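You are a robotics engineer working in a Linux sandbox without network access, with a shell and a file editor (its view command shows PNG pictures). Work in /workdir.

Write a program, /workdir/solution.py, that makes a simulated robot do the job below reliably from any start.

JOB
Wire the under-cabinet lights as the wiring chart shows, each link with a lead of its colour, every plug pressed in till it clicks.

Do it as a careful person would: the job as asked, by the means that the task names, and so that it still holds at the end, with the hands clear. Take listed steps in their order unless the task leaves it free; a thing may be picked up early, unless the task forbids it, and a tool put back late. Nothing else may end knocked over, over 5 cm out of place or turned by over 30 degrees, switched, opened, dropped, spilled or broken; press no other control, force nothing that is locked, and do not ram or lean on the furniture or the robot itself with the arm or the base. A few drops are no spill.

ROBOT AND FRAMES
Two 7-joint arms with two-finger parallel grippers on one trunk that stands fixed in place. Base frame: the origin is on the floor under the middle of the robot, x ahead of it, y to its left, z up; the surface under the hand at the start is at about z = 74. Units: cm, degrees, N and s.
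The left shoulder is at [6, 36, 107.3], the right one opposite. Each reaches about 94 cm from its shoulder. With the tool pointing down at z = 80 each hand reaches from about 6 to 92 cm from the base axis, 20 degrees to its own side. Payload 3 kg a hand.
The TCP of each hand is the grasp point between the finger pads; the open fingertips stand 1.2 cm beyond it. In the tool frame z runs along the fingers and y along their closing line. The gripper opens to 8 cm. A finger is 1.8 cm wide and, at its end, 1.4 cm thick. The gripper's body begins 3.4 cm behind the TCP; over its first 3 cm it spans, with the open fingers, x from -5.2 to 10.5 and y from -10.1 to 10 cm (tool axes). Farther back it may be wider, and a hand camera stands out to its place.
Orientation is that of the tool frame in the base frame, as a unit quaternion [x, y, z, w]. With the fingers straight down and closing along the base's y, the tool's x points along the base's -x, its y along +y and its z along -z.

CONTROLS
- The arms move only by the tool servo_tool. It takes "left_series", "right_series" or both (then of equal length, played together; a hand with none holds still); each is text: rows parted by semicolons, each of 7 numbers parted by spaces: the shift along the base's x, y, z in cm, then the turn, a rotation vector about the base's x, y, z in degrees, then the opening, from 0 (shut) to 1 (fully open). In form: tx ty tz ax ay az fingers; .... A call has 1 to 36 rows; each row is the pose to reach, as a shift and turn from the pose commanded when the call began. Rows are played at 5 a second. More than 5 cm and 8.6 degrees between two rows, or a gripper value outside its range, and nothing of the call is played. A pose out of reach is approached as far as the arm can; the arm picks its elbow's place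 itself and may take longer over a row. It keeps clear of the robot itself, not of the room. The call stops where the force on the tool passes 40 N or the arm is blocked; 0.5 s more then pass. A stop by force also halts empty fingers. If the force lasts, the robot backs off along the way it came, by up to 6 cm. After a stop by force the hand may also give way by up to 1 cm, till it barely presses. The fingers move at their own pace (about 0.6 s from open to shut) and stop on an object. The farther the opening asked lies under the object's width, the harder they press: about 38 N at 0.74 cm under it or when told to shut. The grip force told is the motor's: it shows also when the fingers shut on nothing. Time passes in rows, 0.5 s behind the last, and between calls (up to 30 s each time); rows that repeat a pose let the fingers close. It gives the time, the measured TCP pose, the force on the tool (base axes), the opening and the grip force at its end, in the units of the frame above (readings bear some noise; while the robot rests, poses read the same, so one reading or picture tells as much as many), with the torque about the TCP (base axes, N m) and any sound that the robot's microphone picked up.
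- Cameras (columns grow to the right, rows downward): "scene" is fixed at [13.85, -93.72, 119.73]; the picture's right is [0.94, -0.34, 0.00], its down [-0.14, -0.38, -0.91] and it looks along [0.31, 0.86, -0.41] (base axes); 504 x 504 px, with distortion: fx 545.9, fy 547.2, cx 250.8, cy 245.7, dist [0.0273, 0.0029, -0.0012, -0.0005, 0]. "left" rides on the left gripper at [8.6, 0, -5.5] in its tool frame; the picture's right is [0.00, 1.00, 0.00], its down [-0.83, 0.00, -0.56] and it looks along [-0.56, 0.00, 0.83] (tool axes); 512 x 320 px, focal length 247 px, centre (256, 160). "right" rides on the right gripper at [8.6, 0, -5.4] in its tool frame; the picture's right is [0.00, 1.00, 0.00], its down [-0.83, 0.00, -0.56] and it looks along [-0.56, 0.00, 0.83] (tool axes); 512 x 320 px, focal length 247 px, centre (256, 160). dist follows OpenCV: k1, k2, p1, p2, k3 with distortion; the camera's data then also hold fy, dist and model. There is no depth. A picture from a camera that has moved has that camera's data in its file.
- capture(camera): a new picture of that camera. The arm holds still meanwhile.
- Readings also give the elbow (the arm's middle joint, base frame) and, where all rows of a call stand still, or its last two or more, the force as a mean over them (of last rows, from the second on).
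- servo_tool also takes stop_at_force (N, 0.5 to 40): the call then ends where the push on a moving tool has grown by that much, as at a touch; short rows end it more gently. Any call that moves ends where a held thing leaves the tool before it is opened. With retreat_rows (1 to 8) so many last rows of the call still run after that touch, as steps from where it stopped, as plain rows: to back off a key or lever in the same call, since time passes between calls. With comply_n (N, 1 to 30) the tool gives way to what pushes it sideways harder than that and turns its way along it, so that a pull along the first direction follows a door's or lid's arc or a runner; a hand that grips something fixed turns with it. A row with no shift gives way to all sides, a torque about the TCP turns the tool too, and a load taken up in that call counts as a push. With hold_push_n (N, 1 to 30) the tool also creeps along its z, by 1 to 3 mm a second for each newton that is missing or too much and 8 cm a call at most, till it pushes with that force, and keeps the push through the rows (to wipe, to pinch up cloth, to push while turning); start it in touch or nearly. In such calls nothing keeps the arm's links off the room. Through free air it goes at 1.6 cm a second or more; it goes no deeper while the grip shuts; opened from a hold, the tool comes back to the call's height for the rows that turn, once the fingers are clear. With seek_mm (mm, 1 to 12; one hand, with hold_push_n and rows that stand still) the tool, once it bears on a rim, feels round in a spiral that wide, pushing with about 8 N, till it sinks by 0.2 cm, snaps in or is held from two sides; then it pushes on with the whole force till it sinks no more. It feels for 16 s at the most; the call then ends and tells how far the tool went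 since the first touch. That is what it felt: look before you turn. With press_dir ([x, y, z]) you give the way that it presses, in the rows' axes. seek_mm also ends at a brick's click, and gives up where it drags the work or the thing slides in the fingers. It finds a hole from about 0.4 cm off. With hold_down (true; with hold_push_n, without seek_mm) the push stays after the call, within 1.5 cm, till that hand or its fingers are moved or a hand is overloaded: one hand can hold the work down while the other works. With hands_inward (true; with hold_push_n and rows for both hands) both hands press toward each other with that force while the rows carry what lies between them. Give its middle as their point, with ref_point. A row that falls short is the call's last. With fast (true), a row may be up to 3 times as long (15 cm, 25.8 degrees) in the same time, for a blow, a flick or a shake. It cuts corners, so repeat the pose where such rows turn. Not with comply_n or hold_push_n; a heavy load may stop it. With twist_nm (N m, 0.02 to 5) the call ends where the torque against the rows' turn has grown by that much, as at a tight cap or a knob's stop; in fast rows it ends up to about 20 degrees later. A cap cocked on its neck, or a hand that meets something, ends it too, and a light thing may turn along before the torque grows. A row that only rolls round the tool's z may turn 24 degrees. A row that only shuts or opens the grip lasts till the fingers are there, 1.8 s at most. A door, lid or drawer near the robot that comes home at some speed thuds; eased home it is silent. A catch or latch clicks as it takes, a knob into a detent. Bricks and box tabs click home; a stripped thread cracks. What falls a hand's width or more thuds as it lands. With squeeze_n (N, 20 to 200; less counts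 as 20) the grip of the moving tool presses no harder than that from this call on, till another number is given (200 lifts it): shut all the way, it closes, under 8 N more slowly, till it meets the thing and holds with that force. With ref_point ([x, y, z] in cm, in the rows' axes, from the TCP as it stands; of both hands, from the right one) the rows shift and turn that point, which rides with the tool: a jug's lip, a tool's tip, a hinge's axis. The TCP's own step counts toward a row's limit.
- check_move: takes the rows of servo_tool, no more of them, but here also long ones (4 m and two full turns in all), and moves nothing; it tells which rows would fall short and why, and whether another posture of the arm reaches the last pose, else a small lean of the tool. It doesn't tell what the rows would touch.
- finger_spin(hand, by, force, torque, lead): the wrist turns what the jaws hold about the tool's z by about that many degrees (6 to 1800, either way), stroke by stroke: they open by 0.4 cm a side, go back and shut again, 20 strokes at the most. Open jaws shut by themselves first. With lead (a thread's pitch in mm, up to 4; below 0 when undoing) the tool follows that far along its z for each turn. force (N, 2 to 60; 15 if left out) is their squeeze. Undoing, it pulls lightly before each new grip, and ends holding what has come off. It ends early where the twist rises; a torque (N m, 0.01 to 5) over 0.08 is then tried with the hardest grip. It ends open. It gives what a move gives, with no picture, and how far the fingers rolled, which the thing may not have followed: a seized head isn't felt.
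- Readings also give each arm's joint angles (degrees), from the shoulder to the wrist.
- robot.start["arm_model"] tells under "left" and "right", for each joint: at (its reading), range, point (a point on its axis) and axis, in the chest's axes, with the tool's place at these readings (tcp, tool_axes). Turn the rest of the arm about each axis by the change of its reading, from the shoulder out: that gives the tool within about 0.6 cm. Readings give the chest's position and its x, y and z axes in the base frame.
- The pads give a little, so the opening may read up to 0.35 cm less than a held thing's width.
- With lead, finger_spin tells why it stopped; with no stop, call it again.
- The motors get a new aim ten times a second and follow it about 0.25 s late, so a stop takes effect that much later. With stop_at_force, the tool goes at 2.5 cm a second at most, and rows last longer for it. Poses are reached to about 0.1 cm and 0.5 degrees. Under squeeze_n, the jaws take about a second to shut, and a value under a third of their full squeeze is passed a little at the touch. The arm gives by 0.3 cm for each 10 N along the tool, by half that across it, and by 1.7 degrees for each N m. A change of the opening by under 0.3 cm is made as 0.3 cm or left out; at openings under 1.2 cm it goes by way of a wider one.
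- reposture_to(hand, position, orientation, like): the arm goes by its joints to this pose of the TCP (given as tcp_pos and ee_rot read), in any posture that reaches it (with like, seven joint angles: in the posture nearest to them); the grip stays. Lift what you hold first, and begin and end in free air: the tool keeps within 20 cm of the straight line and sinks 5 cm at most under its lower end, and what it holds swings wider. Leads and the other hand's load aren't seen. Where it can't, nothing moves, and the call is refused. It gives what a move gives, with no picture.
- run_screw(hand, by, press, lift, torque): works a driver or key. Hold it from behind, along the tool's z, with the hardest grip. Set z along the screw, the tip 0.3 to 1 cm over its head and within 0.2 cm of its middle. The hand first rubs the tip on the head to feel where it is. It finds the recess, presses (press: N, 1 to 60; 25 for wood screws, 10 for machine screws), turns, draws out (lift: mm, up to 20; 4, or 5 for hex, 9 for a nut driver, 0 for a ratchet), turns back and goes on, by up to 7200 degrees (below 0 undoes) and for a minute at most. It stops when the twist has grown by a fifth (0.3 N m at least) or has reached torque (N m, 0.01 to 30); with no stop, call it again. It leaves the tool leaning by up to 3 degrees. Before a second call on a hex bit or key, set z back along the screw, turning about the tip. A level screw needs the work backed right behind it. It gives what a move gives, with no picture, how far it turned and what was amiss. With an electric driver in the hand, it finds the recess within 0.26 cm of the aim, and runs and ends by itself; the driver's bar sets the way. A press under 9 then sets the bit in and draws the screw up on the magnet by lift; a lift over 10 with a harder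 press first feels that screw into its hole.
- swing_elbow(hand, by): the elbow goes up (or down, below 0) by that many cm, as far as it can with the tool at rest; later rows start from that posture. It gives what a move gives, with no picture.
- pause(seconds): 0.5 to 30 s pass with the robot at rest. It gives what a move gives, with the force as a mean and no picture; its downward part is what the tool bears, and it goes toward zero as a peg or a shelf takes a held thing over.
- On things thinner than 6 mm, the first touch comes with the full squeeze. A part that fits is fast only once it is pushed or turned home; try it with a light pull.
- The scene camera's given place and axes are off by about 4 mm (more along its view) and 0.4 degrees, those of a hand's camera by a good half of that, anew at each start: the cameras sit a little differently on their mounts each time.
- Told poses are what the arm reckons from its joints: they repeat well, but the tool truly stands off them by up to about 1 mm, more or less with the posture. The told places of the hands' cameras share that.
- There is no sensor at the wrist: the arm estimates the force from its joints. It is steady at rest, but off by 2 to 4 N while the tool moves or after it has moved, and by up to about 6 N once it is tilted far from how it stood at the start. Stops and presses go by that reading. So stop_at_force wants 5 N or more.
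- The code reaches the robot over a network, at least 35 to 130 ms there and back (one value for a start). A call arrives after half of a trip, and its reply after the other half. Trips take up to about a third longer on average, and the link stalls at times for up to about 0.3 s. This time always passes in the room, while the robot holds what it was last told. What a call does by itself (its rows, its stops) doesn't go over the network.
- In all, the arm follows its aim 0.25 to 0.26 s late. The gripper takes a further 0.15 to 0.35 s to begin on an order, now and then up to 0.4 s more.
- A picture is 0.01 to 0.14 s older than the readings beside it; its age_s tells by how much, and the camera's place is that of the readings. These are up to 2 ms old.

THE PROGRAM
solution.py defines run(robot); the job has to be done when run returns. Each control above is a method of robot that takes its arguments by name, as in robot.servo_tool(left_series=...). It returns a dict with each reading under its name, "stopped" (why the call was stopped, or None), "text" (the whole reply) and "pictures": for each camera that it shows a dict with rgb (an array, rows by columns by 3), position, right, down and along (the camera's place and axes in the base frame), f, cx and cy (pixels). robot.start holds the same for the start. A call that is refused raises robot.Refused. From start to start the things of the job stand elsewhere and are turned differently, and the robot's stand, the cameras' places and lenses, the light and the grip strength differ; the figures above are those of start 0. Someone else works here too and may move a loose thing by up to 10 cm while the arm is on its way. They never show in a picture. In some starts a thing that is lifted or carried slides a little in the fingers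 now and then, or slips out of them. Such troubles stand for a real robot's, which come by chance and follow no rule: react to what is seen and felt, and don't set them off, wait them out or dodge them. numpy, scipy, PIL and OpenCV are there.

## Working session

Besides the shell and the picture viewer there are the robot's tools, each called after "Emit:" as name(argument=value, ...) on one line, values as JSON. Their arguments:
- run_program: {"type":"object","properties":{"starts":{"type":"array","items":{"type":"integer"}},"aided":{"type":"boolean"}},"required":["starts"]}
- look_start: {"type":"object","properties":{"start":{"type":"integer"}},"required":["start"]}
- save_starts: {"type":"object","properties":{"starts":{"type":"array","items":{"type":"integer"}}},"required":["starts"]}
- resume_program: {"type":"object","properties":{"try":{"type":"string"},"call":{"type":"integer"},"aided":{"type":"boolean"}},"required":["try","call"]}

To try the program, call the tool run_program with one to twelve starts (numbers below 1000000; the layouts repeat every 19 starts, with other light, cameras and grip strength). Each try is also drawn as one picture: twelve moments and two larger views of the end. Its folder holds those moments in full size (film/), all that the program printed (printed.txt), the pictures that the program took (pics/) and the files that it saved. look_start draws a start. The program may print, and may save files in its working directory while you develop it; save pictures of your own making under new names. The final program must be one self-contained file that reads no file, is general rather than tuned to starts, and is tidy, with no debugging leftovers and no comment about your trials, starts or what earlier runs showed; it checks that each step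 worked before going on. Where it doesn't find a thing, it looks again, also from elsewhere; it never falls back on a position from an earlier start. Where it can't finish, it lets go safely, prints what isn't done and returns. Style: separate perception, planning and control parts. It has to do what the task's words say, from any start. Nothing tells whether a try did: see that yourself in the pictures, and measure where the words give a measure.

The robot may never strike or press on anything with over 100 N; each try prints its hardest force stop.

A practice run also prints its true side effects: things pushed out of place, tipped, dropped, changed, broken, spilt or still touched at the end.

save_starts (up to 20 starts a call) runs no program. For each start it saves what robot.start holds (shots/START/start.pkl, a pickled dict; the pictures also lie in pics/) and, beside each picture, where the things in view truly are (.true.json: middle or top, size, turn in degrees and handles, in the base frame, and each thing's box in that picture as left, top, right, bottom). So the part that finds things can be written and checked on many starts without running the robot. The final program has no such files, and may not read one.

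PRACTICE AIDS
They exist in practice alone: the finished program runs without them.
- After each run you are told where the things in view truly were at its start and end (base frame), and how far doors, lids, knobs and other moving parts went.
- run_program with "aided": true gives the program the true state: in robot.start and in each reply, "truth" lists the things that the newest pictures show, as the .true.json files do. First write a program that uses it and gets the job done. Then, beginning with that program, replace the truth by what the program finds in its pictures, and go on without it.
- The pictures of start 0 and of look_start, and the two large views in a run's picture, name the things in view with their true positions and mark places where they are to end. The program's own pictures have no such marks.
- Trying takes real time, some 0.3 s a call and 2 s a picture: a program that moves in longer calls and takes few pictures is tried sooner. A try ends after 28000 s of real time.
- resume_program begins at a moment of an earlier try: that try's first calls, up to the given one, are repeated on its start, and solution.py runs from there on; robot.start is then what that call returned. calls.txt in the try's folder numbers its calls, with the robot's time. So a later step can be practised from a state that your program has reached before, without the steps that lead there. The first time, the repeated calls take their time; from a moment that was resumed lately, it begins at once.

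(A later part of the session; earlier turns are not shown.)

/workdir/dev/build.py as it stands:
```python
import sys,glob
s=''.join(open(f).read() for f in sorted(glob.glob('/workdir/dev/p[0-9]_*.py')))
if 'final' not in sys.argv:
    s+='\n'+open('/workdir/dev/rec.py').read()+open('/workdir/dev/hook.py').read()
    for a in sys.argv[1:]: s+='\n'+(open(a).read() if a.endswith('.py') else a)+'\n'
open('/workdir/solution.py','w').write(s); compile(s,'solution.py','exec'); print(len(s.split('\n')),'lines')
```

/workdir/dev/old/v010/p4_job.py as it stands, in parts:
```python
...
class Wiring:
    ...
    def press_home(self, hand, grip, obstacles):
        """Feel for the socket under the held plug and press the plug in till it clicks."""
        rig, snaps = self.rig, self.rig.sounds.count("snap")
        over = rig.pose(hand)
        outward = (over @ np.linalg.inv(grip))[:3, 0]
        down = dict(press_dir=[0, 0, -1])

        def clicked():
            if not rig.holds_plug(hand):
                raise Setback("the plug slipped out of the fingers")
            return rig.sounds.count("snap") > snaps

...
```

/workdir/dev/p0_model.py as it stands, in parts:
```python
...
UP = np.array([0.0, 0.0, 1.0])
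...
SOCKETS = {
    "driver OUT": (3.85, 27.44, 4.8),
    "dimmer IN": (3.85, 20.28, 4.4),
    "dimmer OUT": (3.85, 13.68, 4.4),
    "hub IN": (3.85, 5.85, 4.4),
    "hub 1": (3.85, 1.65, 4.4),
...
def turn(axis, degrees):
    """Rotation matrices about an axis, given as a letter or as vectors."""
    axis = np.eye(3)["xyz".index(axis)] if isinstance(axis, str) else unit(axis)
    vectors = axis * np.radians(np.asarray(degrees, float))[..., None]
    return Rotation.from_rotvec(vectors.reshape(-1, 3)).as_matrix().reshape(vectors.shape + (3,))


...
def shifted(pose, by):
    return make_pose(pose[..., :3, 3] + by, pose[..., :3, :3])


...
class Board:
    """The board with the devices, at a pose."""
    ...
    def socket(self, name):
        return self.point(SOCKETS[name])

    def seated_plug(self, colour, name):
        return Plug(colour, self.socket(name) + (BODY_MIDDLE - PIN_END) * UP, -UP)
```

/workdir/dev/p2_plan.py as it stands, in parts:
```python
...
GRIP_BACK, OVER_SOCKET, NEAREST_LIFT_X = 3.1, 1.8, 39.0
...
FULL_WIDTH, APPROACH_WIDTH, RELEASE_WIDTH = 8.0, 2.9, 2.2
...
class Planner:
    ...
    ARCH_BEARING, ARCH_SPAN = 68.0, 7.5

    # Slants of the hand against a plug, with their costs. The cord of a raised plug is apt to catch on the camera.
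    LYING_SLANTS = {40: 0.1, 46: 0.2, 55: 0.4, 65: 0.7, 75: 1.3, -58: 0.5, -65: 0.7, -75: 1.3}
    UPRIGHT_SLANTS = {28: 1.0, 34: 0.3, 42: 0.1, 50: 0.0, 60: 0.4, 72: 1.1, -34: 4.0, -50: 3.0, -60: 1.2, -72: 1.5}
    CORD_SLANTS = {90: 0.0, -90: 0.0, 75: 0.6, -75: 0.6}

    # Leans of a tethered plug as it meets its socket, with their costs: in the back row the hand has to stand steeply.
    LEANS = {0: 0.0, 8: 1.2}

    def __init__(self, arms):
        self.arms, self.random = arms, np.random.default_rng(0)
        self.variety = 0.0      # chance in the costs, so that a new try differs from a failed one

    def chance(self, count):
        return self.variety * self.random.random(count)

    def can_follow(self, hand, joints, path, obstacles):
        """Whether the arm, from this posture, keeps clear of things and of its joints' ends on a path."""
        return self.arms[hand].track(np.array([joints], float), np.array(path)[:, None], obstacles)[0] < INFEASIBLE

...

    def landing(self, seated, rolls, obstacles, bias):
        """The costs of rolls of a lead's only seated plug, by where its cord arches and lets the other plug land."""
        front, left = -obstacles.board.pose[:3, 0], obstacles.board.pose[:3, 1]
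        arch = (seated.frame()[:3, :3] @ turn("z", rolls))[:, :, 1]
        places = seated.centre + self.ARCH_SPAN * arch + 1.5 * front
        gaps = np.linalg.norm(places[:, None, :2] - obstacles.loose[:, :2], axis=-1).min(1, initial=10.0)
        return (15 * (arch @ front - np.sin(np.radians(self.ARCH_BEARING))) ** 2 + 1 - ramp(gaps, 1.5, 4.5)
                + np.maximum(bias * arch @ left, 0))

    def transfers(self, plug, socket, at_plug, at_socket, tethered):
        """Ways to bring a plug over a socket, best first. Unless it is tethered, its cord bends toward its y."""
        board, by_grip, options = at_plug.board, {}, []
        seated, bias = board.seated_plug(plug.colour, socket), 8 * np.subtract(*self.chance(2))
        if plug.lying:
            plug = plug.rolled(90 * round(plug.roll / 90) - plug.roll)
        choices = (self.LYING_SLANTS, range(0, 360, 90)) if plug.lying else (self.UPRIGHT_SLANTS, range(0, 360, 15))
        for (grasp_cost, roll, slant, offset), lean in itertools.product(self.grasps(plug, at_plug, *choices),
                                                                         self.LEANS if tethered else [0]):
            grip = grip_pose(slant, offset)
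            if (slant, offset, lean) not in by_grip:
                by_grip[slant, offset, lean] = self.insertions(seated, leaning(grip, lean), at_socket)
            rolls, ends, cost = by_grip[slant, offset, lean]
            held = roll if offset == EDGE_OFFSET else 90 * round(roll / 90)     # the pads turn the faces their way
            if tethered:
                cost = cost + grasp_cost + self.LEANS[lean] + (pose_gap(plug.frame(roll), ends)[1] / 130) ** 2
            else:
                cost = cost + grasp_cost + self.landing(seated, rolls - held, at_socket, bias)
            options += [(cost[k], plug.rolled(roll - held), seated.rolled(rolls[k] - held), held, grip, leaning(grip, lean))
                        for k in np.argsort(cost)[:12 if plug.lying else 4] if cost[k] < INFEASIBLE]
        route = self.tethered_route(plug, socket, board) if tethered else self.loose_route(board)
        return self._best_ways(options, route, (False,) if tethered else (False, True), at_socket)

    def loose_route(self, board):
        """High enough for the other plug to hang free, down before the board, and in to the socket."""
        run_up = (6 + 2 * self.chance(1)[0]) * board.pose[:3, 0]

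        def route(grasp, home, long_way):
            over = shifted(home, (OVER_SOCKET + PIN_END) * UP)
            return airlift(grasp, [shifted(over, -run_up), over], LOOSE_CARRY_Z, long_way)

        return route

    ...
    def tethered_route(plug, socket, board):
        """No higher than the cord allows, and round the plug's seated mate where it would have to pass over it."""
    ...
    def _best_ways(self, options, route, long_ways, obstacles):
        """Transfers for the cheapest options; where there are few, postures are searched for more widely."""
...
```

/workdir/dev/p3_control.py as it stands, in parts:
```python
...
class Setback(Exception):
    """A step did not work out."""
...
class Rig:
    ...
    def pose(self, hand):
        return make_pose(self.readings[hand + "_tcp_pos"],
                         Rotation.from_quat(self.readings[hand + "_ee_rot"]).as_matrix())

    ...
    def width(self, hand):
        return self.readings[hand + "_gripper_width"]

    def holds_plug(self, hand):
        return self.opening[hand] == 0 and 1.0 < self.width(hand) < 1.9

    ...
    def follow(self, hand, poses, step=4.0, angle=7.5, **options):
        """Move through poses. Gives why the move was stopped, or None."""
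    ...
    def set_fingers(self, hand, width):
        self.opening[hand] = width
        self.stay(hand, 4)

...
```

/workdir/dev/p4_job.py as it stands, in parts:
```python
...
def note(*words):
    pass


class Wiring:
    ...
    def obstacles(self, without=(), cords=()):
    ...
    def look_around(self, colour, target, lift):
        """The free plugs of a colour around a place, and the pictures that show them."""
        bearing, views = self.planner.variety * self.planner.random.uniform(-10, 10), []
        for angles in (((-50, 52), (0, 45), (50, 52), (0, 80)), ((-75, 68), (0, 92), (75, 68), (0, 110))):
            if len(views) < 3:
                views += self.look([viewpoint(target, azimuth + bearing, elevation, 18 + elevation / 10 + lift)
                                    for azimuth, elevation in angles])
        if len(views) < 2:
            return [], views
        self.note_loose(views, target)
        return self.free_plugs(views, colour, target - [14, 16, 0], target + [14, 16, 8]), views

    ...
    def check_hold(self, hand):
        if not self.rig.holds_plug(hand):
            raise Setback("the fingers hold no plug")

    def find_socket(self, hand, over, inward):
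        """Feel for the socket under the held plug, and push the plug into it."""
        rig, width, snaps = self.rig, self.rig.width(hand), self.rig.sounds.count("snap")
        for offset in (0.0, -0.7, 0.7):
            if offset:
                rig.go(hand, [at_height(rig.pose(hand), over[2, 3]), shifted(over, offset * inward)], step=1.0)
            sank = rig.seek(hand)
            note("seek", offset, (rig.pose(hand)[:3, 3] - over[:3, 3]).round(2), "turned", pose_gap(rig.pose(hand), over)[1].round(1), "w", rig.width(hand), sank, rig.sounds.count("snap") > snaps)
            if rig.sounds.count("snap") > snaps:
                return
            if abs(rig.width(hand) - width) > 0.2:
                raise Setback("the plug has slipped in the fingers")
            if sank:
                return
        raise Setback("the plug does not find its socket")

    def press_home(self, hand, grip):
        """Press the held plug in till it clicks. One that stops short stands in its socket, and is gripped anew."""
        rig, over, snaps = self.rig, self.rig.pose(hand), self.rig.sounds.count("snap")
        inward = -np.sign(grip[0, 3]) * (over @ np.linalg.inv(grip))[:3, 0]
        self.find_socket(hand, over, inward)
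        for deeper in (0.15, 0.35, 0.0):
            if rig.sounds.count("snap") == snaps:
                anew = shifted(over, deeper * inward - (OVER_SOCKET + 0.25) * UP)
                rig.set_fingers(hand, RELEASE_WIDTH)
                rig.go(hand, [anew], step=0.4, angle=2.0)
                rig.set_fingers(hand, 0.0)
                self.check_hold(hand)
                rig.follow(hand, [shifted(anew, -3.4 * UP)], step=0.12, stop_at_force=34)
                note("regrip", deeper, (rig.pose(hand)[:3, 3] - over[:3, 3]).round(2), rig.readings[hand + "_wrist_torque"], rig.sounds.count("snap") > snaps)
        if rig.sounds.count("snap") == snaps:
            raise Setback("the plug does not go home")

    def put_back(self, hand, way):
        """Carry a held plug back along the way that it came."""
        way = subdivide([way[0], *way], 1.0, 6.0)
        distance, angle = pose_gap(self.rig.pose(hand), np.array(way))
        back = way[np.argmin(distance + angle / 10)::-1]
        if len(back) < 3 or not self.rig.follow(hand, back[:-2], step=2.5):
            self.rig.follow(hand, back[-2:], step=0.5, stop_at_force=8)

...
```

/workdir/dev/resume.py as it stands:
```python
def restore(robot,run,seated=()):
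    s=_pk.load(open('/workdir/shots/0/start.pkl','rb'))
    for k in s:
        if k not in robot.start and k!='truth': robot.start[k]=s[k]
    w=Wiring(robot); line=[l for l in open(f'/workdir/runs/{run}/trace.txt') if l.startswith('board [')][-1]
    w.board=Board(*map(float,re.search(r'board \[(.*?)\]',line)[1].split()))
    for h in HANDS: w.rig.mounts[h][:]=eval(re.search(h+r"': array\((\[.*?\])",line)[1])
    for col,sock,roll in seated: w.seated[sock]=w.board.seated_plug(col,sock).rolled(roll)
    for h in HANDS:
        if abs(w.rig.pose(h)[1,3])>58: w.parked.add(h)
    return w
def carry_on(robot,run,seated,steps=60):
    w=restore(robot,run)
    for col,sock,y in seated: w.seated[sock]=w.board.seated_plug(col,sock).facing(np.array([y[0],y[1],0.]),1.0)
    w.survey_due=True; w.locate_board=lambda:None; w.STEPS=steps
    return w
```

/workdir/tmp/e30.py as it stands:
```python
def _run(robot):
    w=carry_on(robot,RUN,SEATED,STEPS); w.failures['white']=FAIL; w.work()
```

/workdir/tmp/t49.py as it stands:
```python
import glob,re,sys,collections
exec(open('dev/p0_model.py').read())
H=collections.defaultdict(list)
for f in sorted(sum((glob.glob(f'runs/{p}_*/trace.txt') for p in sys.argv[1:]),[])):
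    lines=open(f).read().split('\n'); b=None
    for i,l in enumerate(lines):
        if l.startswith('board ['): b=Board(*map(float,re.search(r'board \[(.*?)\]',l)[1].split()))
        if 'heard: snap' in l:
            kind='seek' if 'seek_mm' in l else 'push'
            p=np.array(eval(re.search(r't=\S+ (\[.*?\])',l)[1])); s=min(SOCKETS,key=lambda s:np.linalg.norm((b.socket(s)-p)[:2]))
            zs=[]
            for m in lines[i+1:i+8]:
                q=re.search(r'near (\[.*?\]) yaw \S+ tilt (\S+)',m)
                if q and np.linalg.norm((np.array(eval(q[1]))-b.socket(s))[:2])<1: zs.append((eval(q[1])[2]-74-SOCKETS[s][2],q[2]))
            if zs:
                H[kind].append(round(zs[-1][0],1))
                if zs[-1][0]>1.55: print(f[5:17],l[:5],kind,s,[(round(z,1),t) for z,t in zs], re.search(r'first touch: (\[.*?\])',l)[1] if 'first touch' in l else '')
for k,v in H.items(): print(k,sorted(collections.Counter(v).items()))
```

```bash
cd /workdir && python tmp/t46.py "range IN" 031 && cp tmp/v.png tmp/v1.png && python tmp/t46.py "sink IN" 031 && python - <<'E'
import cv2,numpy as np
a=cv2.imread('tmp/v1.png');b=cv2.imread('tmp/v.png');print(a.shape,b.shape)
cv2.imwrite('tmp/v.png',np.vstack([a,b]))
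E
cat > tmp/t52.py <<'E'
import glob,re,sys,collections
exec(open('dev/p0_model.py').read())
for f in sorted(sum((glob.glob(f'runs/{p}_*/trace.txt') for p in sys.argv[1:]),[])):
    lines=open(f).read().split('\n'); b=None; z0=None
    def P(l): return np.array(eval(re.search(r't=\S+ (\[.*?\])',l)[1]))
    def depth(i,s):
        for m in lines[i+1:i+4]:
            q=re.search(r'near (\[.*?\]) yaw \S+ tilt (\S+)',m)
            if q and np.linalg.norm((np.array(eval(q[1]))-b.socket(s))[:2])<1: return round(eval(q[1])[2]-74-SOCKETS[s][2],1),int(q[2])
    for i,l in enumerate(lines):
        if l.startswith('board ['): b=Board(*map(float,re.search(r'board \[(.*?)\]',l)[1].split()))
        if l.startswith('transfer'): sl=re.search(r'slant (\S+) offset (\S+)',l).groups()
        if "stop_at_force': 34" in l:
            p=P(l); s=min(SOCKETS,key=lambda s:np.linalg.norm((b.socket(s)-p)[:2]))
            print(f[5:17],s.ljust(10),sl,'gain %.2f'%(P(prev)[2]-p[2]),'row',(re.search(r'in row (\d+)',l) or [0,0])[1],depth(pi,s),'->',depth(i,s),'SNAP' if 'heard: snap' in l else '')
        if re.match(r'  \d+ servo',l): prev=l; pi=i
E
python tmp/t52.py 028 031
```

```text
(570, 1600, 3) (570, 1600, 3)
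028_start100 sink IN    ('34', '0.93') gain 0.58 row 21 (2.0, 4) -> (1.5, 3) SNAP
028_start100 nook IN    ('50', '0.93') gain 0.53 row 19 (1.9, 3) -> (1.5, 4) SNAP
028_start100 hub IN     ('50', '0.93') gain 0.42 row 17 (2.0, 5) -> (1.5, 5) SNAP
028_start101 hub 2      ('-58', '-0.93') gain 0.41 row 16 (1.9, 1) -> (1.4, 1) SNAP
028_start102 range IN   ('34', '0.93') gain 0.47 row 21 (1.9, 4) -> (1.5, 3) SNAP
028_start104 hub IN     ('42', '0.93') gain -0.10 row 16 (1.7, 2) -> (1.8, 4) SNAP
028_start105 range IN   ('34', '0.93') gain 0.04 row 20 (1.7, 2) -> (1.7, 2) 
028_start105 range IN   ('34', '0.93') gain 0.11 row 20 (1.7, 3) -> (1.7, 3) 
028_start105 range IN   ('34', '0.93') gain 0.04 row 20 (1.7, 2) -> (1.7, 3) 
028_start105 sink IN    ('34', '0.93') gain 0.39 row 22 (1.9, 3) -> (1.5, 2) SNAP
028_start110 range IN   ('34', '0.93') gain 0.76 row 22 (2.2, 5) -> (1.5, 4) SNAP
028_start110 dimmer OUT ('40', '0.93') gain 0.42 row 23 (1.9, 3) -> (1.4, 1) SNAP
028_start95/ nook IN    ('50', '0.93') gain 0.75 row 23 (1.9, 3) -> (1.4, 0) SNAP
028_start97/ range IN   ('34', '0.93') gain 0.74 row 25 (2.2, 4) -> (1.5, 4) SNAP
028_start97/ hub IN     ('50', '0.93') gain 0.45 row 17 (1.9, 4) -> (1.5, 4) SNAP
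028_start97/ driver OUT ('55', '0.93') gain 0.44 row 25 (1.9, 1) -> (1.4, 0) SNAP
028_start97/ corner IN  ('46', '0.93') gain 0.34 row 19 None -> None SNAP
028_start99/ nook IN    ('50', '0.93') gain 0.40 row 19 (1.9, 4) -> (1.5, 3) SNAP
028_start99/ driver OUT ('46', '0.93') gain 0.42 row 17 (1.8, 3) -> (1.5, 3) SNAP
031_start119 range IN   ('42', '0.93') gain 1.47 row 28 (2.1, 10) -> (1.6, 4) 
031_start119 range IN   ('42', '0.93') gain 0.54 row 21 (1.6, 3) -> (1.4, 1) SNAP
031_start121 hub 1      ('40', '0.93') gain 0.68 row 20 (1.9, 3) -> (1.5, 2) SNAP
031_start121 sink IN    ('34', '0.93') gain 0.22 row 22 (2.1, 11) -> (2.0, 15) 
031_start121 sink IN    ('34', '0.93') gain 0.73 row 24 (2.1, 4) -> (1.5, 4) SNAP
031_start121 hub IN     ('50', '0.93') gain 0.43 row 19 (2.0, 6) -> (1.6, 5) 
031_start121 hub IN     ('50', '0.93') gain 0.54 row 20 (1.6, 4) -> (1.4, 0) SNAP
031_start123 range IN   ('34', '0.93') gain 0.89 row 22 (2.0, 3) -> (1.4, 0) SNAP
031_start124 sink IN    ('42', '0.93') gain 0.61 row 23 (2.0, 5) -> (1.5, 5) SNAP
031_start124 hub IN     ('50', '0.93') gain 0.44 row 18 (1.9, 5) -> (1.5, 5) SNAP
031_start124 nook IN    ('50', '0.93') gain 0.30 row 19 (1.8, 2) -> (1.5, 2) SNAP
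031_start124 driver OUT ('40', '0.93') gain 0.39 row 17 (1.8, 1) -> (1.4, 1) SNAP
031_start125 dimmer OUT ('55', '0.93') gain 0.02 row 13 (1.8, 1) -> (1.8, 1) 
031_start125 dimmer OUT ('55', '0.93') gain 0.24 row 15 (1.8, 2) -> (1.6, 2) SNAP
031_start125 hub IN     ('50', '0.93') gain 0.88 row 21 (1.8, 3) -> (1.4, 0) SNAP
031_start125 dimmer IN  ('42', '0.93') gain 1.29 row 23 (2.0, 5) -> (1.4, 0) SNAP
031_start126 range IN   ('42', '0.93') gain 0.24 row 18 (2.0, 5) -> (1.8, 6) 
031_start126 range IN   ('42', '0.93') gain 0.40 row 19 (1.8, 4) -> (1.5, 3) SNAP
031_start126 dimmer OUT ('40', '0.93') gain 0.40 row 15 (1.8, 3) -> (1.5, 3) SNAP
031_start126 corner IN  ('40', '0.93') gain 0.54 row 25 None -> None SNAP
031_start127 range IN   ('42', '0.93') gain 0.12 row 16 (2.0, 6) -> (1.9, 5) 
031_start127 range IN   ('42', '0.93') gain 0.44 row 19 (1.9, 4) -> (1.5, 4) SNAP
031_start127 range OUT  ('42', '0.93') gain 0.50 row 18 None -> None SNAP
031_start128 sink IN    ('34', '0.93') gain 0.27 row 17 (2.1, 12) -> (2.0, 12) 
031_start128 sink IN    ('34', '0.93') gain 0.51 row 17 (2.1, 6) -> (1.6, 6) 
031_start128 sink IN    ('34', '0.93') gain 0.19 row 16 (1.6, 3) -> (1.5, 2) SNAP
031_start128 driver OUT ('40', '0.93') gain 0.51 row 22 (1.9, 5) -> (1.5, 3) SNAP
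031_start129 sink IN    ('34', '0.93') gain 0.20 row 21 (2.0, 6) -> (1.9, 6) 
031_start129 sink IN    ('34', '0.93') gain 0.50 row 22 (1.9, 1) -> (1.4, 0) SNAP
031_start130 sink IN    ('34', '0.93') gain 0.41 row 20 (1.8, 3) -> (1.5, 2) SNAP
031_start131 sink IN    ('42', '0.93') gain 0.62 row 24 (2.0, 5) -> (1.5, 4) SNAP
```

View /workdir/tmp/v.png

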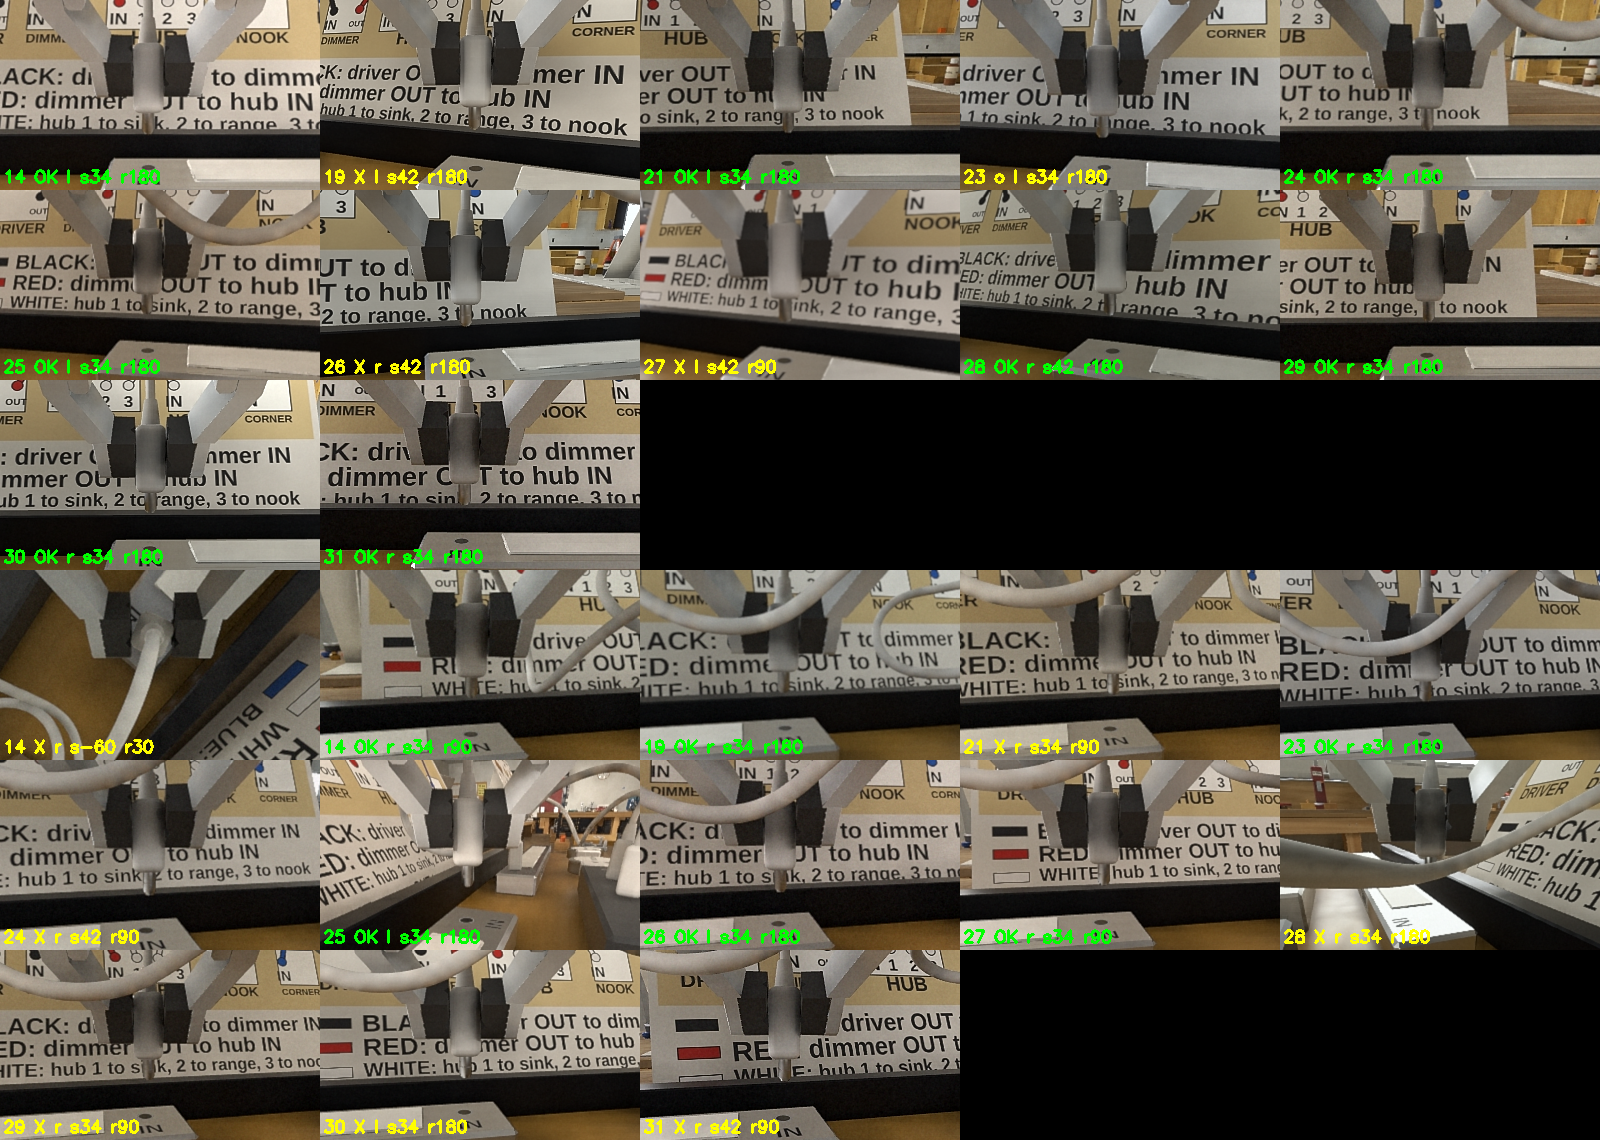

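```bash
cd /workdir && cat > tmp/t53.py <<'E'
import glob,re,sys,collections
import numpy as np
R=[]
for f in sorted(sum((glob.glob(f'runs/{p}_*/trace.txt') for p in sys.argv[1:]),[])):
    steps=open(f).read().split('=====')[1:]
    for s in steps:
        link=eval(re.match(r' (\(.*?\))',s)[1]); m=re.search(r'\ntransfer (\w+) (\S+) slant (\S+) offset (\S+) droll (\S+)',s)
        if not m or 'RESEAT' in s or 'LAY OUT' in s: continue
        teth='\nfree' in s[:m.start()]
        t=re.search(r'\ntruth .*?tilt (\d+) \|',s); mine=re.search(r'mine az (\S+) tilt (\d+)',s)
        sb=re.search(r'SETBACK (.*)',s)
        out=sb[1][:28] if sb else 'regrip%d'%s.count('\nregrip') if '\nregrip' in s else 'ok'
        R.append((teth,link[2] in('range IN','sink IN') and teth,int(m[3]),abs(float(m[4])),float(m[2]),out,f[5:17],link[2],mine and mine.groups(),m[5]))
D=collections.defaultdict(collections.Counter)
for r in R: D[r[:4]][r[5]]+=1
for k in sorted(D): print(k,dict(D[k]))
print()
for r in R:
    if r[0] and (r[2]<0 or r[4]>5 or not r[5].startswith(('ok','regrip'))): print(r[1:])
E
python tmp/t53.py 021 028 031; python tmp/t49.py 021 028
```

```text
(False, False, -75, 0.93) {'ok': 4}
(False, False, -65, 0.93) {'ok': 13}
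(False, False, -58, 0.93) {'ok': 53, 'regrip1': 4}
(False, False, 40, 0.93) {'ok': 105, 'regrip1': 9, 'the plug is no longer where ': 2, "something is in the fingers'": 3}
(False, False, 46, 0.93) {'ok': 22, 'the plug is no longer where ': 1, 'regrip1': 2}
(False, False, 55, 0.93) {'regrip1': 1, 'regrip2': 1}
(True, False, -72, 0.55) {'ok': 1}
(True, False, -72, 0.93) {'ok': 9, 'the fingers hold no plug': 1}
(True, False, 34, 0.93) {'ok': 3, 'the plug has slipped in the ': 1}
(True, False, 40, 0.93) {'regrip1': 1}
(True, False, 42, 0.93) {'regrip1': 4, 'ok': 47}
(True, False, 50, 0.55) {'ok': 1}
(True, False, 50, 0.93) {'ok': 66, 'the plug has slipped in the ': 1, 'regrip1': 10, 'regrip2': 1}
(True, True, -60, 0.55) {'the plug has slipped in the ': 1}
(True, True, -50, 0.55) {'ok': 1}
(True, True, -50, 0.93) {'the plug has slipped in the ': 1, 'the fingers hold no plug': 1}
(True, True, 28, 0.93) {'regrip1': 1}
(True, True, 34, 0.93) {'regrip1': 13, 'ok': 46, 'the plug does not go home': 2, 'regrip3': 2, "something is in the fingers'": 2, 'the plug is no longer where ': 1, 'regrip2': 2}
(True, True, 42, 0.93) {'regrip2': 3, 'regrip1': 2, 'ok': 1}

(True, 34, 0.93, 2.35, 'the plug does not go home', '021_start79/', 'sink IN', ('138', '52'), '90')
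(False, -72, 0.93, 2.42, 'ok', '021_start79/', 'dimmer IN', ('134', '35'), '0')
(False, 50, 0.93, 1.19, 'the plug has slipped in the ', '021_start85/', 'nook IN', ('-124', '49'), '180')
(True, 34, 0.93, 3.99, "something is in the fingers'", '021_start91/', 'range IN', ('-135', '53'), '180')
(True, 34, 0.93, 3.06, "something is in the fingers'", '021_start91/', 'range IN', ('-136', '53'), '180')
(False, -72, 0.93, 2.84, 'ok', '021_start91/', 'dimmer IN', ('137', '42'), '0')
(False, -72, 0.93, 2.6, 'ok', '021_start92/', 'dimmer IN', ('-135', '54'), '0')
(False, -72, 0.93, 2.69, 'ok', '021_start93/', 'dimmer IN', ('138', '48'), '0')
(False, -72, 0.93, 2.53, 'ok', '028_start100', 'dimmer IN', ('-133', '53'), '0')
(False, -72, 0.55, 4.47, 'ok', '028_start101', 'dimmer IN', ('161', '57'), '45')
(True, 34, 0.93, 5.73, 'ok', '028_start102', 'sink IN', ('134', '51'), '90')
(True, -50, 0.93, 6.57, 'the plug has slipped in the ', '028_start104', 'sink IN', ('141', '52'), '90')
(True, 34, 0.93, 7.64, 'the plug is no longer where ', '028_start104', 'sink IN', ('106', '102'), '90')
(True, 34, 0.93, 2.07, 'the plug does not go home', '028_start105', 'range IN', ('-133', '53'), '180')
(False, -72, 0.93, 2.64, 'ok', '028_start105', 'dimmer IN', ('144', '53'), '0')
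(False, -72, 0.93, 1.95, 'ok', '028_start110', 'hub IN', ('-134', '52'), '0')
(False, -72, 0.93, 2.65, 'ok', '028_start110', 'dimmer IN', ('142', '52'), '0')
(True, -50, 0.55, 7.62, 'ok', '028_start95/', 'sink IN', ('160', '41'), '30')
(False, -72, 0.93, 2.77, 'ok', '028_start97/', 'dimmer IN', ('-139', '51'), '0')
(False, 34, 0.93, 2.83, 'the plug has slipped in the ', '028_start99/', 'dimmer IN', ('-139', '50'), '180')
(True, -60, 0.55, 6.97, 'the plug has slipped in the ', '031_start114', 'sink IN', ('156', '42'), '30')
(False, -72, 0.93, 2.76, 'the fingers hold no plug', '031_start124', 'dimmer IN', ('125', '68'), '0')
(True, -50, 0.93, 9.67, 'the fingers hold no plug', '031_start128', 'sink IN', ('-66', '51'), '0')
021_start79/   538 push sink IN [(1.9, '0'), (1.9, '0')] 
021_start80/   123 push sink IN [(1.6, '3'), (1.6, '4')] 
021_start84/   123 push sink IN [(1.6, '3'), (1.7, '4')] 
021_start85/   220 seek dimmer OUT [(1.6, '2'), (1.6, '2')] [-0.08, -0.08, -0.57]
021_start91/   183 push sink IN [(1.6, '1'), (1.6, '4')] 
028_start104   385 push hub IN [(1.8, '4'), (1.8, '3')] 
028_start105   111 seek range IN [(1.7, '1'), (1.7, '3')] [-0.05, 0.01, -0.43]
028_start95/   112 seek sink IN [(1.5, '2'), (1.6, '5')] [-0.04, 0.03, -0.51]
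028_start96/   115 seek sink IN [(1.6, '3'), (1.6, '3')] [-0.18, 0.1, -0.67]
seek [(1.4, 150), (1.5, 68), (1.6, 3), (1.7, 1)]
push [(1.4, 9), (1.5, 18), (1.6, 2), (1.7, 1), (1.8, 1), (1.9, 1)]
```

```bash
cd /workdir && python - <<'E'
import re
p=open('dev/p2_plan.py').read()
p=p.replace("LEANS = {0: 0.0, 8: 1.2}","LEANS = {0: 0.0, 8: 2.2}")
p=p.replace('''    def chance(self, count):
        return self.variety * self.random.random(count)
''','''    def chance(self, count):
        return self.variety * self.random.random(count)

    def jitter(self, size):
        return size * self.variety * self.random.uniform(-1, 1)
''')
p=p.replace('''    def landing(self, seated, rolls, obstacles, bias):
        """The costs of rolls of a lead's only seated plug, by where its cord arches and lets the other plug land."""
        front, left = -obstacles.board.pose[:3, 0], obstacles.board.pose[:3, 1]
''','''    def landing(self, seated, rolls, obstacles, bias, skew):
        """The costs of rolls of a lead's only seated plug, by where its cord arches and lets the other plug land."""
        front, left = [[-1, 0, 0], [0, 1, 0]] @ (obstacles.board.pose[:3, :3] @ turn("z", skew)).T
''')
p=p.replace('''seated, bias = board.seated_plug(plug.colour, socket), 8 * np.subtract(*self.chance(2))''','''seated, bias, skew = board.seated_plug(plug.colour, socket), self.jitter(6), self.jitter(30 * self.variety)''')
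p=p.replace("self.landing(seated, rolls - held, at_socket, bias)","self.landing(seated, rolls - held, at_socket, bias, skew)")
p=p.replace("run_up = (6 + 2 * self.chance(1)[0]) * board.pose[:3, 0]","run_up = (6 + self.jitter(3)) * board.pose[:3, 0]")
p=p.replace('''        route = self.tethered_route(plug, socket, board) if tethered else self.loose_route(board)
        return self._best_ways(options, route, (False,) if tethered else (False, True), at_socket)
''','''        if not tethered:
            return self._best_ways(options, self.loose_route(board), (False, True), at_socket)
        return [transfer for transfer in self._best_ways(options, self.tethered_route(plug, socket, board), (False,), at_socket)
                if transfer.entry.cost < self.FAIR_COST + 3 * self.variety]
''')
p=p.replace('''    def __init__(self, arms):
        self.arms, self.random''','''    # A plug that slips kinks its cord, so a tethered one is rather made to land anew than moved at a higher cost.
    FAIR_COST = 6.0

    def __init__(self, arms):
        self.arms, self.random''')
open('dev/p2_plan.py','w').write(p)
j=open('dev/p4_job.py').read()
old=j[j.index("    def press_home("):j.index("    def put_back(")]
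new='''    def push_anew(self, hand, pose):
        """Grip a plug that stands in its socket anew, which frees it of side loads, and push it down."""
        self.rig.set_fingers(hand, RELEASE_WIDTH)
        self.rig.follow(hand, [pose], step=0.4, angle=2.0)
        self.rig.set_fingers(hand, 0.0)
        if self.rig.holds_plug(hand):
            self.rig.follow(hand, [shifted(pose, -3.4 * UP)], step=0.12, stop_at_force=34)
        note("regrip", (self.rig.pose(hand)[:3, 3] - pose[:3, 3]).round(2), self.rig.sounds.count("snap"))

    def press_home(self, hand, grip):
        """Press the held plug in till it clicks, and then once more, since the click comes just short of home."""
        rig, over, snaps = self.rig, self.rig.pose(hand), self.rig.sounds.count("snap")
        inward = -np.sign(grip[0, 3]) * (over @ np.linalg.inv(grip))[:3, 0]
        self.find_socket(hand, over, inward)
        for deeper in (0.15, 0.35, 0.0):
            if rig.sounds.count("snap") == snaps:
                self.push_anew(hand, shifted(over, deeper * inward - (OVER_SOCKET + 0.25) * UP))
                if not rig.holds_plug(hand) and rig.sounds.count("snap") == snaps:
                    raise Setback("the plug has slipped out of the fingers")
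        if rig.sounds.count("snap") == snaps:
            raise Setback("the plug does not go home")
        self.push_anew(hand, shifted(over, 0.15 * inward - (OVER_SOCKET + 0.6) * UP))

'''
j=j.replace(old,new)
j=j.replace("bearing, views = self.planner.variety * self.planner.random.uniform(-10, 10), []","bearing, views = self.planner.jitter(10), []")
open('dev/p4_job.py','w').write(j)
E
grep -n "slipped in the" -B22 runs/031_start114/trace.txt | cut -c1-330
```

```text
164-  106 servo_tool {'right_series': '4 rows'} t=218/378 [48.97, -6.9, 76.72] w 1.57 F [0.7, 1.4, 0.0] q [60, 33, -28, 138, -34, -6, -89] 
165-    near [48.9, -6.8, 75.9] yaw 55.0 tilt 41 in tool [-0.36  0.03  0.75]
166-  107 servo_tool {'right_series': '5 rows'} t=219/382 [49.01, -6.91, 78.74] w 1.57 F [0.9, 2.0, -0.9] q [59, 29, -27, 139, -35, -3, -90] 
167-    near [49.0, -6.8, 77.9] yaw 55.0 tilt 41 in tool [-0.31  0.    0.79]
168-    near [53.8, -7.3, 79.9] yaw 30.0 tilt 3 in tool [ 4.78 -1.13  0.56]
169-  108 servo_tool {'right_series': '20 rows'} t=224/395 [61.71, -1.86, 82.77] w 1.57 F [1.2, 1.0, 1.5] q [68, 48, -30, 99, -40, 51, -55] 
170-    near [62.0, -2.1, 82.0] yaw 17.0 tilt 7 in tool [-0.38 -0.07  0.77]
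171-  109 capture right #26
172-    near [62.0, -2.1, 82.0] yaw 17.0 tilt 7 in tool [-0.38 -0.07  0.77]
173-  110 servo_tool {'right_series': '3 rows', 'hold_push_n': 25, 'seek_mm': 6, 'press_dir': [0, 0, -1]} t=232/418 [61.76, -1.64, 80.37] w 1.22 F [2.0, -0.1, 0.3] q [67, 51, -29, 96, -40, 52, -55] STOP stopped in row 3 (right hand): it sank and bears again, or is held from two sides; the commanded pose is now the measured one t
174-    near [62.1, -2.1, 79.7] yaw 42.0 tilt 5 in tool [-0.2   0.01  0.86]
175-seek 0.0 [ 0.05  0.22 -2.4 ] turned 2.2 w 1.22 True False
176-  111 servo_tool {'right_series': '36 rows'} t=240/442 [48.97, -6.92, 81.49] w 1.22 F [0.4, 0.2, 0.4] q [57, 24, -25, 141, -35, 1, -92] 
177-    near [49.0, -6.8, 80.6] yaw 75.0 tilt 40 in tool [-0.29 -0.01  0.85]
178-  112 servo_tool {'right_series': '3 rows'} t=241/446 [48.99, -6.84, 78.71] w 1.22 F [0.9, 1.0, 0.5] q [59, 29, -27, 139, -36, -4, -90] 
179-    near [49.1, -6.8, 77.8] yaw 75.0 tilt 40 in tool [-0.21  0.05  0.89]
180-  113 servo_tool {'right_series': '4 rows', 'stop_at_force': 8} t=243/451 [48.99, -7.03, 76.76] w 1.22 F [2.4, 2.3, 0.4] q [60, 33, -28, 138, -35, -6, -88] 
181-    near [49.0, -6.9, 75.9] yaw 74.0 tilt 40 in tool [-0.31 -0.02  0.81]
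182-  114 servo_tool {'right_series': '4 rows'} t=244/454 [48.99, -7.03, 76.77] w 2.22 F [1.9, 2.1, -0.2] q [60, 33, -28, 138, -35, -6, -88] 
183-    near [49.5, -7.3, 76.3] yaw 82.0 tilt 31 in tool [0.39 0.17 0.61]
184-  115 servo_tool {'right_series': '5 rows', 'stop_at_force': 12} t=247/459 [45.51, -6.61, 81.64] w 2.22 F [1.9, 1.5, -1.2] q [68, 22, -34, 145, -37, -1, -86] 
185-  116 servo_tool {'right_series': '7 rows'} t=249/462 [45.54, -6.62, 106.09] w 2.22 F [1.1, 1.3, -0.4] q [70, -18, -30, 142, -32, 42, -100] 
186:SETBACK the plug has slipped in the fingers
```

```bash
cd /workdir && for r in 021_start85 028_start99 028_start104; do echo == $r; grep -B16 "SETBACK the plug has slipped" runs/$r/trace.txt | grep -E "^seek|seek_mm|near|capture" | cut -c1-200 | head -12; done
```

```text
== 021_start85
    near [54.1, -9.1, 81.8] yaw 78.0 tilt 1 in tool [-0.07  0.04  1.42]
  158 capture left #34
    near [54.1, -9.1, 81.8] yaw 78.0 tilt 1 in tool [-0.07  0.04  1.42]
  159 servo_tool {'left_series': '3 rows', 'hold_push_n': 25, 'seek_mm': 6, 'press_dir': [0, 0, -1]} t=386/641 [52.89, -9.5, 80.53] w 1.22 F [1.0, -0.3, 0.2] q [-65, -83, 117, 112, 52, 16, 48] STOP st
    near [54.2, -9.2, 79.7] yaw 99.0 tilt 7 in tool [-0.2   0.07  1.57]
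seek 0.0 [-0.1  -0.16 -2.13] turned 1.5 w 1.22 True False
    near [47.6, 2.9, 80.3] yaw 131.0 tilt 56 in tool [-0.23  0.01  1.48]
    near [47.4, 2.9, 77.6] yaw 131.0 tilt 56 in tool [-0.22  0.05  1.42]
    near [47.4, 2.8, 75.6] yaw 131.0 tilt 57 in tool [-0.23 -0.    1.47]
    near [47.2, 2.7, 76.0] yaw 111.0 tilt 35 in tool [-0.02 -0.09  0.96]
== 028_start99
    near [68.6, 16.4, 82.5] yaw 42.0 tilt 2 in tool [-0.11  0.01  1.12]
  244 capture left #49
    near [68.6, 16.4, 82.5] yaw 42.0 tilt 2 in tool [-0.11  0.01  1.12]
  245 servo_tool {'left_series': '3 rows', 'hold_push_n': 25, 'seek_mm': 6, 'press_dir': [0, 0, -1]} t=550/910 [68.31, 16.49, 80.99] w 1.25 F [-1.0, -1.8, 4.2] q [71, 57, -52, 111, 115, 26, -80] STOP 
    near [69.1, 16.2, 80.2] yaw 71.0 tilt 5 in tool [-0.23 -0.02  1.13]
seek 0.0 [ 0.39 -0.15 -2.37] turned 1.5 w 1.25 True False
    near [62.3, 28.4, 79.4] yaw 112.0 tilt 54 in tool [-0.23 -0.04  1.15]
    near [62.3, 28.4, 77.6] yaw 112.0 tilt 54 in tool [-0.25 -0.04  1.04]
    near [62.3, 28.4, 75.7] yaw 112.0 tilt 54 in tool [-0.25 -0.02  1.08]
    near [62.7, 28.6, 75.9] yaw 71.0 tilt 40 in tool [-0.7  -0.13  0.78]
== 028_start104
    near [60.6, 13.6, 81.1] yaw 87.0 tilt 14 in tool [-0.72 -0.02  1.  ]
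    near [60.8, 13.9, 81.6] yaw 87.0 tilt 14 in tool [-0.74 -0.01  1.  ]
  111 servo_tool {'right_series': '3 rows', 'hold_push_n': 25, 'seek_mm': 6, 'press_dir': [0, 0, -1]} t=276/511 [61.09, 14.34, 80.99] w 1.22 F [-2.2, 2.0, 6.7] q [37, 63, 25, 69, -77, 77, -52]  the ri
    near [61.5, 14.0, 80.0] yaw 49.0 tilt 26 in tool [-0.41  0.02  1.05]
seek -0.7 [-0.05  0.84 -1.8 ] turned 1.1 w 1.22 True False
    near [50.0, 1.3, 89.5] yaw 54.0 tilt 43 in tool [-0.5   0.01  1.08]
    near [47.0, 2.6, 77.5] yaw 65.0 tilt 76 in tool [-0.53  0.01  1.09]
    near [47.0, 2.6, 75.7] yaw 65.0 tilt 76 in tool [-0.47 -0.04  1.05]
    near [48.2, 2.3, 75.5] yaw 50.0 tilt 54 in tool [ 0.73 -0.22  1.31]
```

```bash
cd /workdir && python - <<'E'
j=open('dev/p4_job.py').read()
j=j.replace('''        rig, width, snaps = self.rig, self.rig.width(hand), self.rig.sounds.count("snap")
        for offset''','''        rig, snaps = self.rig, self.rig.sounds.count("snap")
        for offset''')
j=j.replace('''            if rig.sounds.count("snap") > snaps:
                return
            if abs(rig.width(hand) - width) > 0.2:
                raise Setback("the plug has slipped in the fingers")
            if sank:
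                return
''','''            if sank or rig.sounds.count("snap") > snaps:
                return
            self.check_hold(hand)
''')
j=j.replace('''                self.push_anew(hand, shifted(over, deeper * inward - (OVER_SOCKET + 0.25) * UP))
                if not rig.holds_plug(hand) and rig.sounds.count("snap") == snaps:
                    raise Setback("the plug has slipped out of the fingers")
''','''                self.check_hold(hand)
                self.push_anew(hand, shifted(over, deeper * inward - (OVER_SOCKET + 0.25) * UP))
''')
open('dev/p4_job.py','w').write(j)
E
sed -n '/def find_socket/,/def put_back/p' dev/p4_job.py
python dev/build.py dev/resume.py tmp/e30.py "RUN='028_start104';SEATED=[('white','hub 2',(-.77,-.64)),('white','range IN',(0,1)),('white','hub 1',(-.87,-.5))];STEPS=9;FAIL=3;Wiring.PATIENCE=30"
```

```text
    def find_socket(self, hand, over, inward):
        """Feel for the socket under the held plug, and push the plug into it."""
        rig, snaps = self.rig, self.rig.sounds.count("snap")
        for offset in (0.0, -0.7, 0.7):
            if offset:
                rig.go(hand, [at_height(rig.pose(hand), over[2, 3]), shifted(over, offset * inward)], step=1.0)
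            sank = rig.seek(hand)
            note("seek", offset, (rig.pose(hand)[:3, 3] - over[:3, 3]).round(2), "turned", pose_gap(rig.pose(hand), over)[1].round(1), "w", rig.width(hand), sank, rig.sounds.count("snap") > snaps)
            if sank or rig.sounds.count("snap") > snaps:
                return
            self.check_hold(hand)
        raise Setback("the plug does not find its socket")

    def push_anew(self, hand, pose):
        """Grip a plug that stands in its socket anew, which frees it of side loads, and push it down."""
        self.rig.set_fingers(hand, RELEASE_WIDTH)
        self.rig.follow(hand, [pose], step=0.4, angle=2.0)
        self.rig.set_fingers(hand, 0.0)
        if self.rig.holds_plug(hand):
            self.rig.follow(hand, [shifted(pose, -3.4 * UP)], step=0.12, stop_at_force=34)
        note("regrip", (self.rig.pose(hand)[:3, 3] - pose[:3, 3]).round(2), self.rig.sounds.count("snap"))

    def press_home(self, hand, grip):
        """Press the held plug in till it clicks, and then once more, since the click comes just short of home."""
        rig, over, snaps = self.rig, self.rig.pose(hand), self.rig.sounds.count("snap")
        inward = -np.sign(grip[0, 3]) * (over @ np.linalg.inv(grip))[:3, 0]
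        self.find_socket(hand, over, inward)
        for deeper in (0.15, 0.35, 0.0):
            if rig.sounds.count("snap") == snaps:
                self.check_hold(hand)
                self.push_anew(hand, shifted(over, deeper * inward - (OVER_SOCKET + 0.25) * UP))
        if rig.sounds.count("snap") == snaps:
            raise Setback("the plug does not go home")
        self.push_anew(hand, shifted(over, 0.15 * inward - (OVER_SOCKET + 0.6) * UP))

    def put_back(self, hand, way):
1752 lines
```

Emit:
resume_program(try="028_start104", call=159, aided=true)

```text
start 104: the program ran to its end; ended at 1199 s after 417 calls; force stops 0; side effects: none; picture: runs/032_start104/film.png
truly, at the start (base frame, cm): black link lead middle [34.9, 44.7, 74.3]; black barrel plug middle [43.6, 44.1, 74.6], turned -109.0 degrees; black barrel plug middle [42.1, 39.8, 74.6], turned -109.0 degrees; red link lead middle [30.9, 25.2, 74.3]; red barrel plug middle [39.6, 25.1, 74.6], turned -105.0 degrees; red barrel plug middle [38.4, 20.8, 74.6], turned -105.0 degrees; white link lead middle [37.7, 11.7, 74.3]; white barrel plug middle [45.3, 16.0, 74.6], turned -75.0 degrees; white barrel plug middle [46.4, 11.7, 74.6], turned -75.0 degrees; white link lead middle [32.2, 0.6, 74.3]; white barrel plug middle [39.4, 5.6, 74.6], turned -70.0 degrees; white barrel plug middle [40.9, 1.4, 74.6], turned -70.0 degrees; white link lead middle [26.6, -31.2, 74.3]; white barrel plug middle [32.8, -25.1, 74.6], turned -60.0 degrees; white barrel plug middle [35.1, -28.9, 74.6], turned -60.0 degrees; blue link lead middle [34.5, -17.5, 74.3]
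truly, at the end (base frame, cm): black link lead middle [34.9, 44.7, 74.3]; black barrel plug middle [43.6, 44.1, 74.6], turned -109.0 degrees; black barrel plug middle [42.1, 39.8, 74.6], turned -109.0 degrees; red link lead middle [30.9, 25.2, 74.3]; red barrel plug middle [39.6, 25.1, 74.6], turned -105.0 degrees; red barrel plug middle [38.4, 20.8, 74.6], turned -105.0 degrees; white link lead middle [59.0, 4.2, 83.0]; white barrel plug middle [61.9, -1.1, 79.2], turned 92.0 degrees; white barrel plug middle [54.0, 3.4, 79.9], turned 39.0 degrees; white link lead middle [50.7, 3.6, 80.0]; white barrel plug middle [47.7, 7.2, 74.9], turned -25.0 degrees; white barrel plug middle [53.9, 7.6, 79.8], turned -38.0 degrees; white link lead middle [26.6, -31.2, 74.3]; white barrel plug middle [32.8, -25.1, 74.6], turned -60.0 degrees; white barrel plug middle [35.1, -28.9, 74.6], turned -60.0 degrees; blue link lead middle [34.5, -17.5, 74.3]
Not done: the white link between hub 1 and sink IN.
Not done: the white link between hub 3 and nook IN.
Not done: the red link between dimmer OUT and hub IN.
Not done: the black link between driver OUT and dimmer IN.
Not done: the blue link between corner IN and range OUT.
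```

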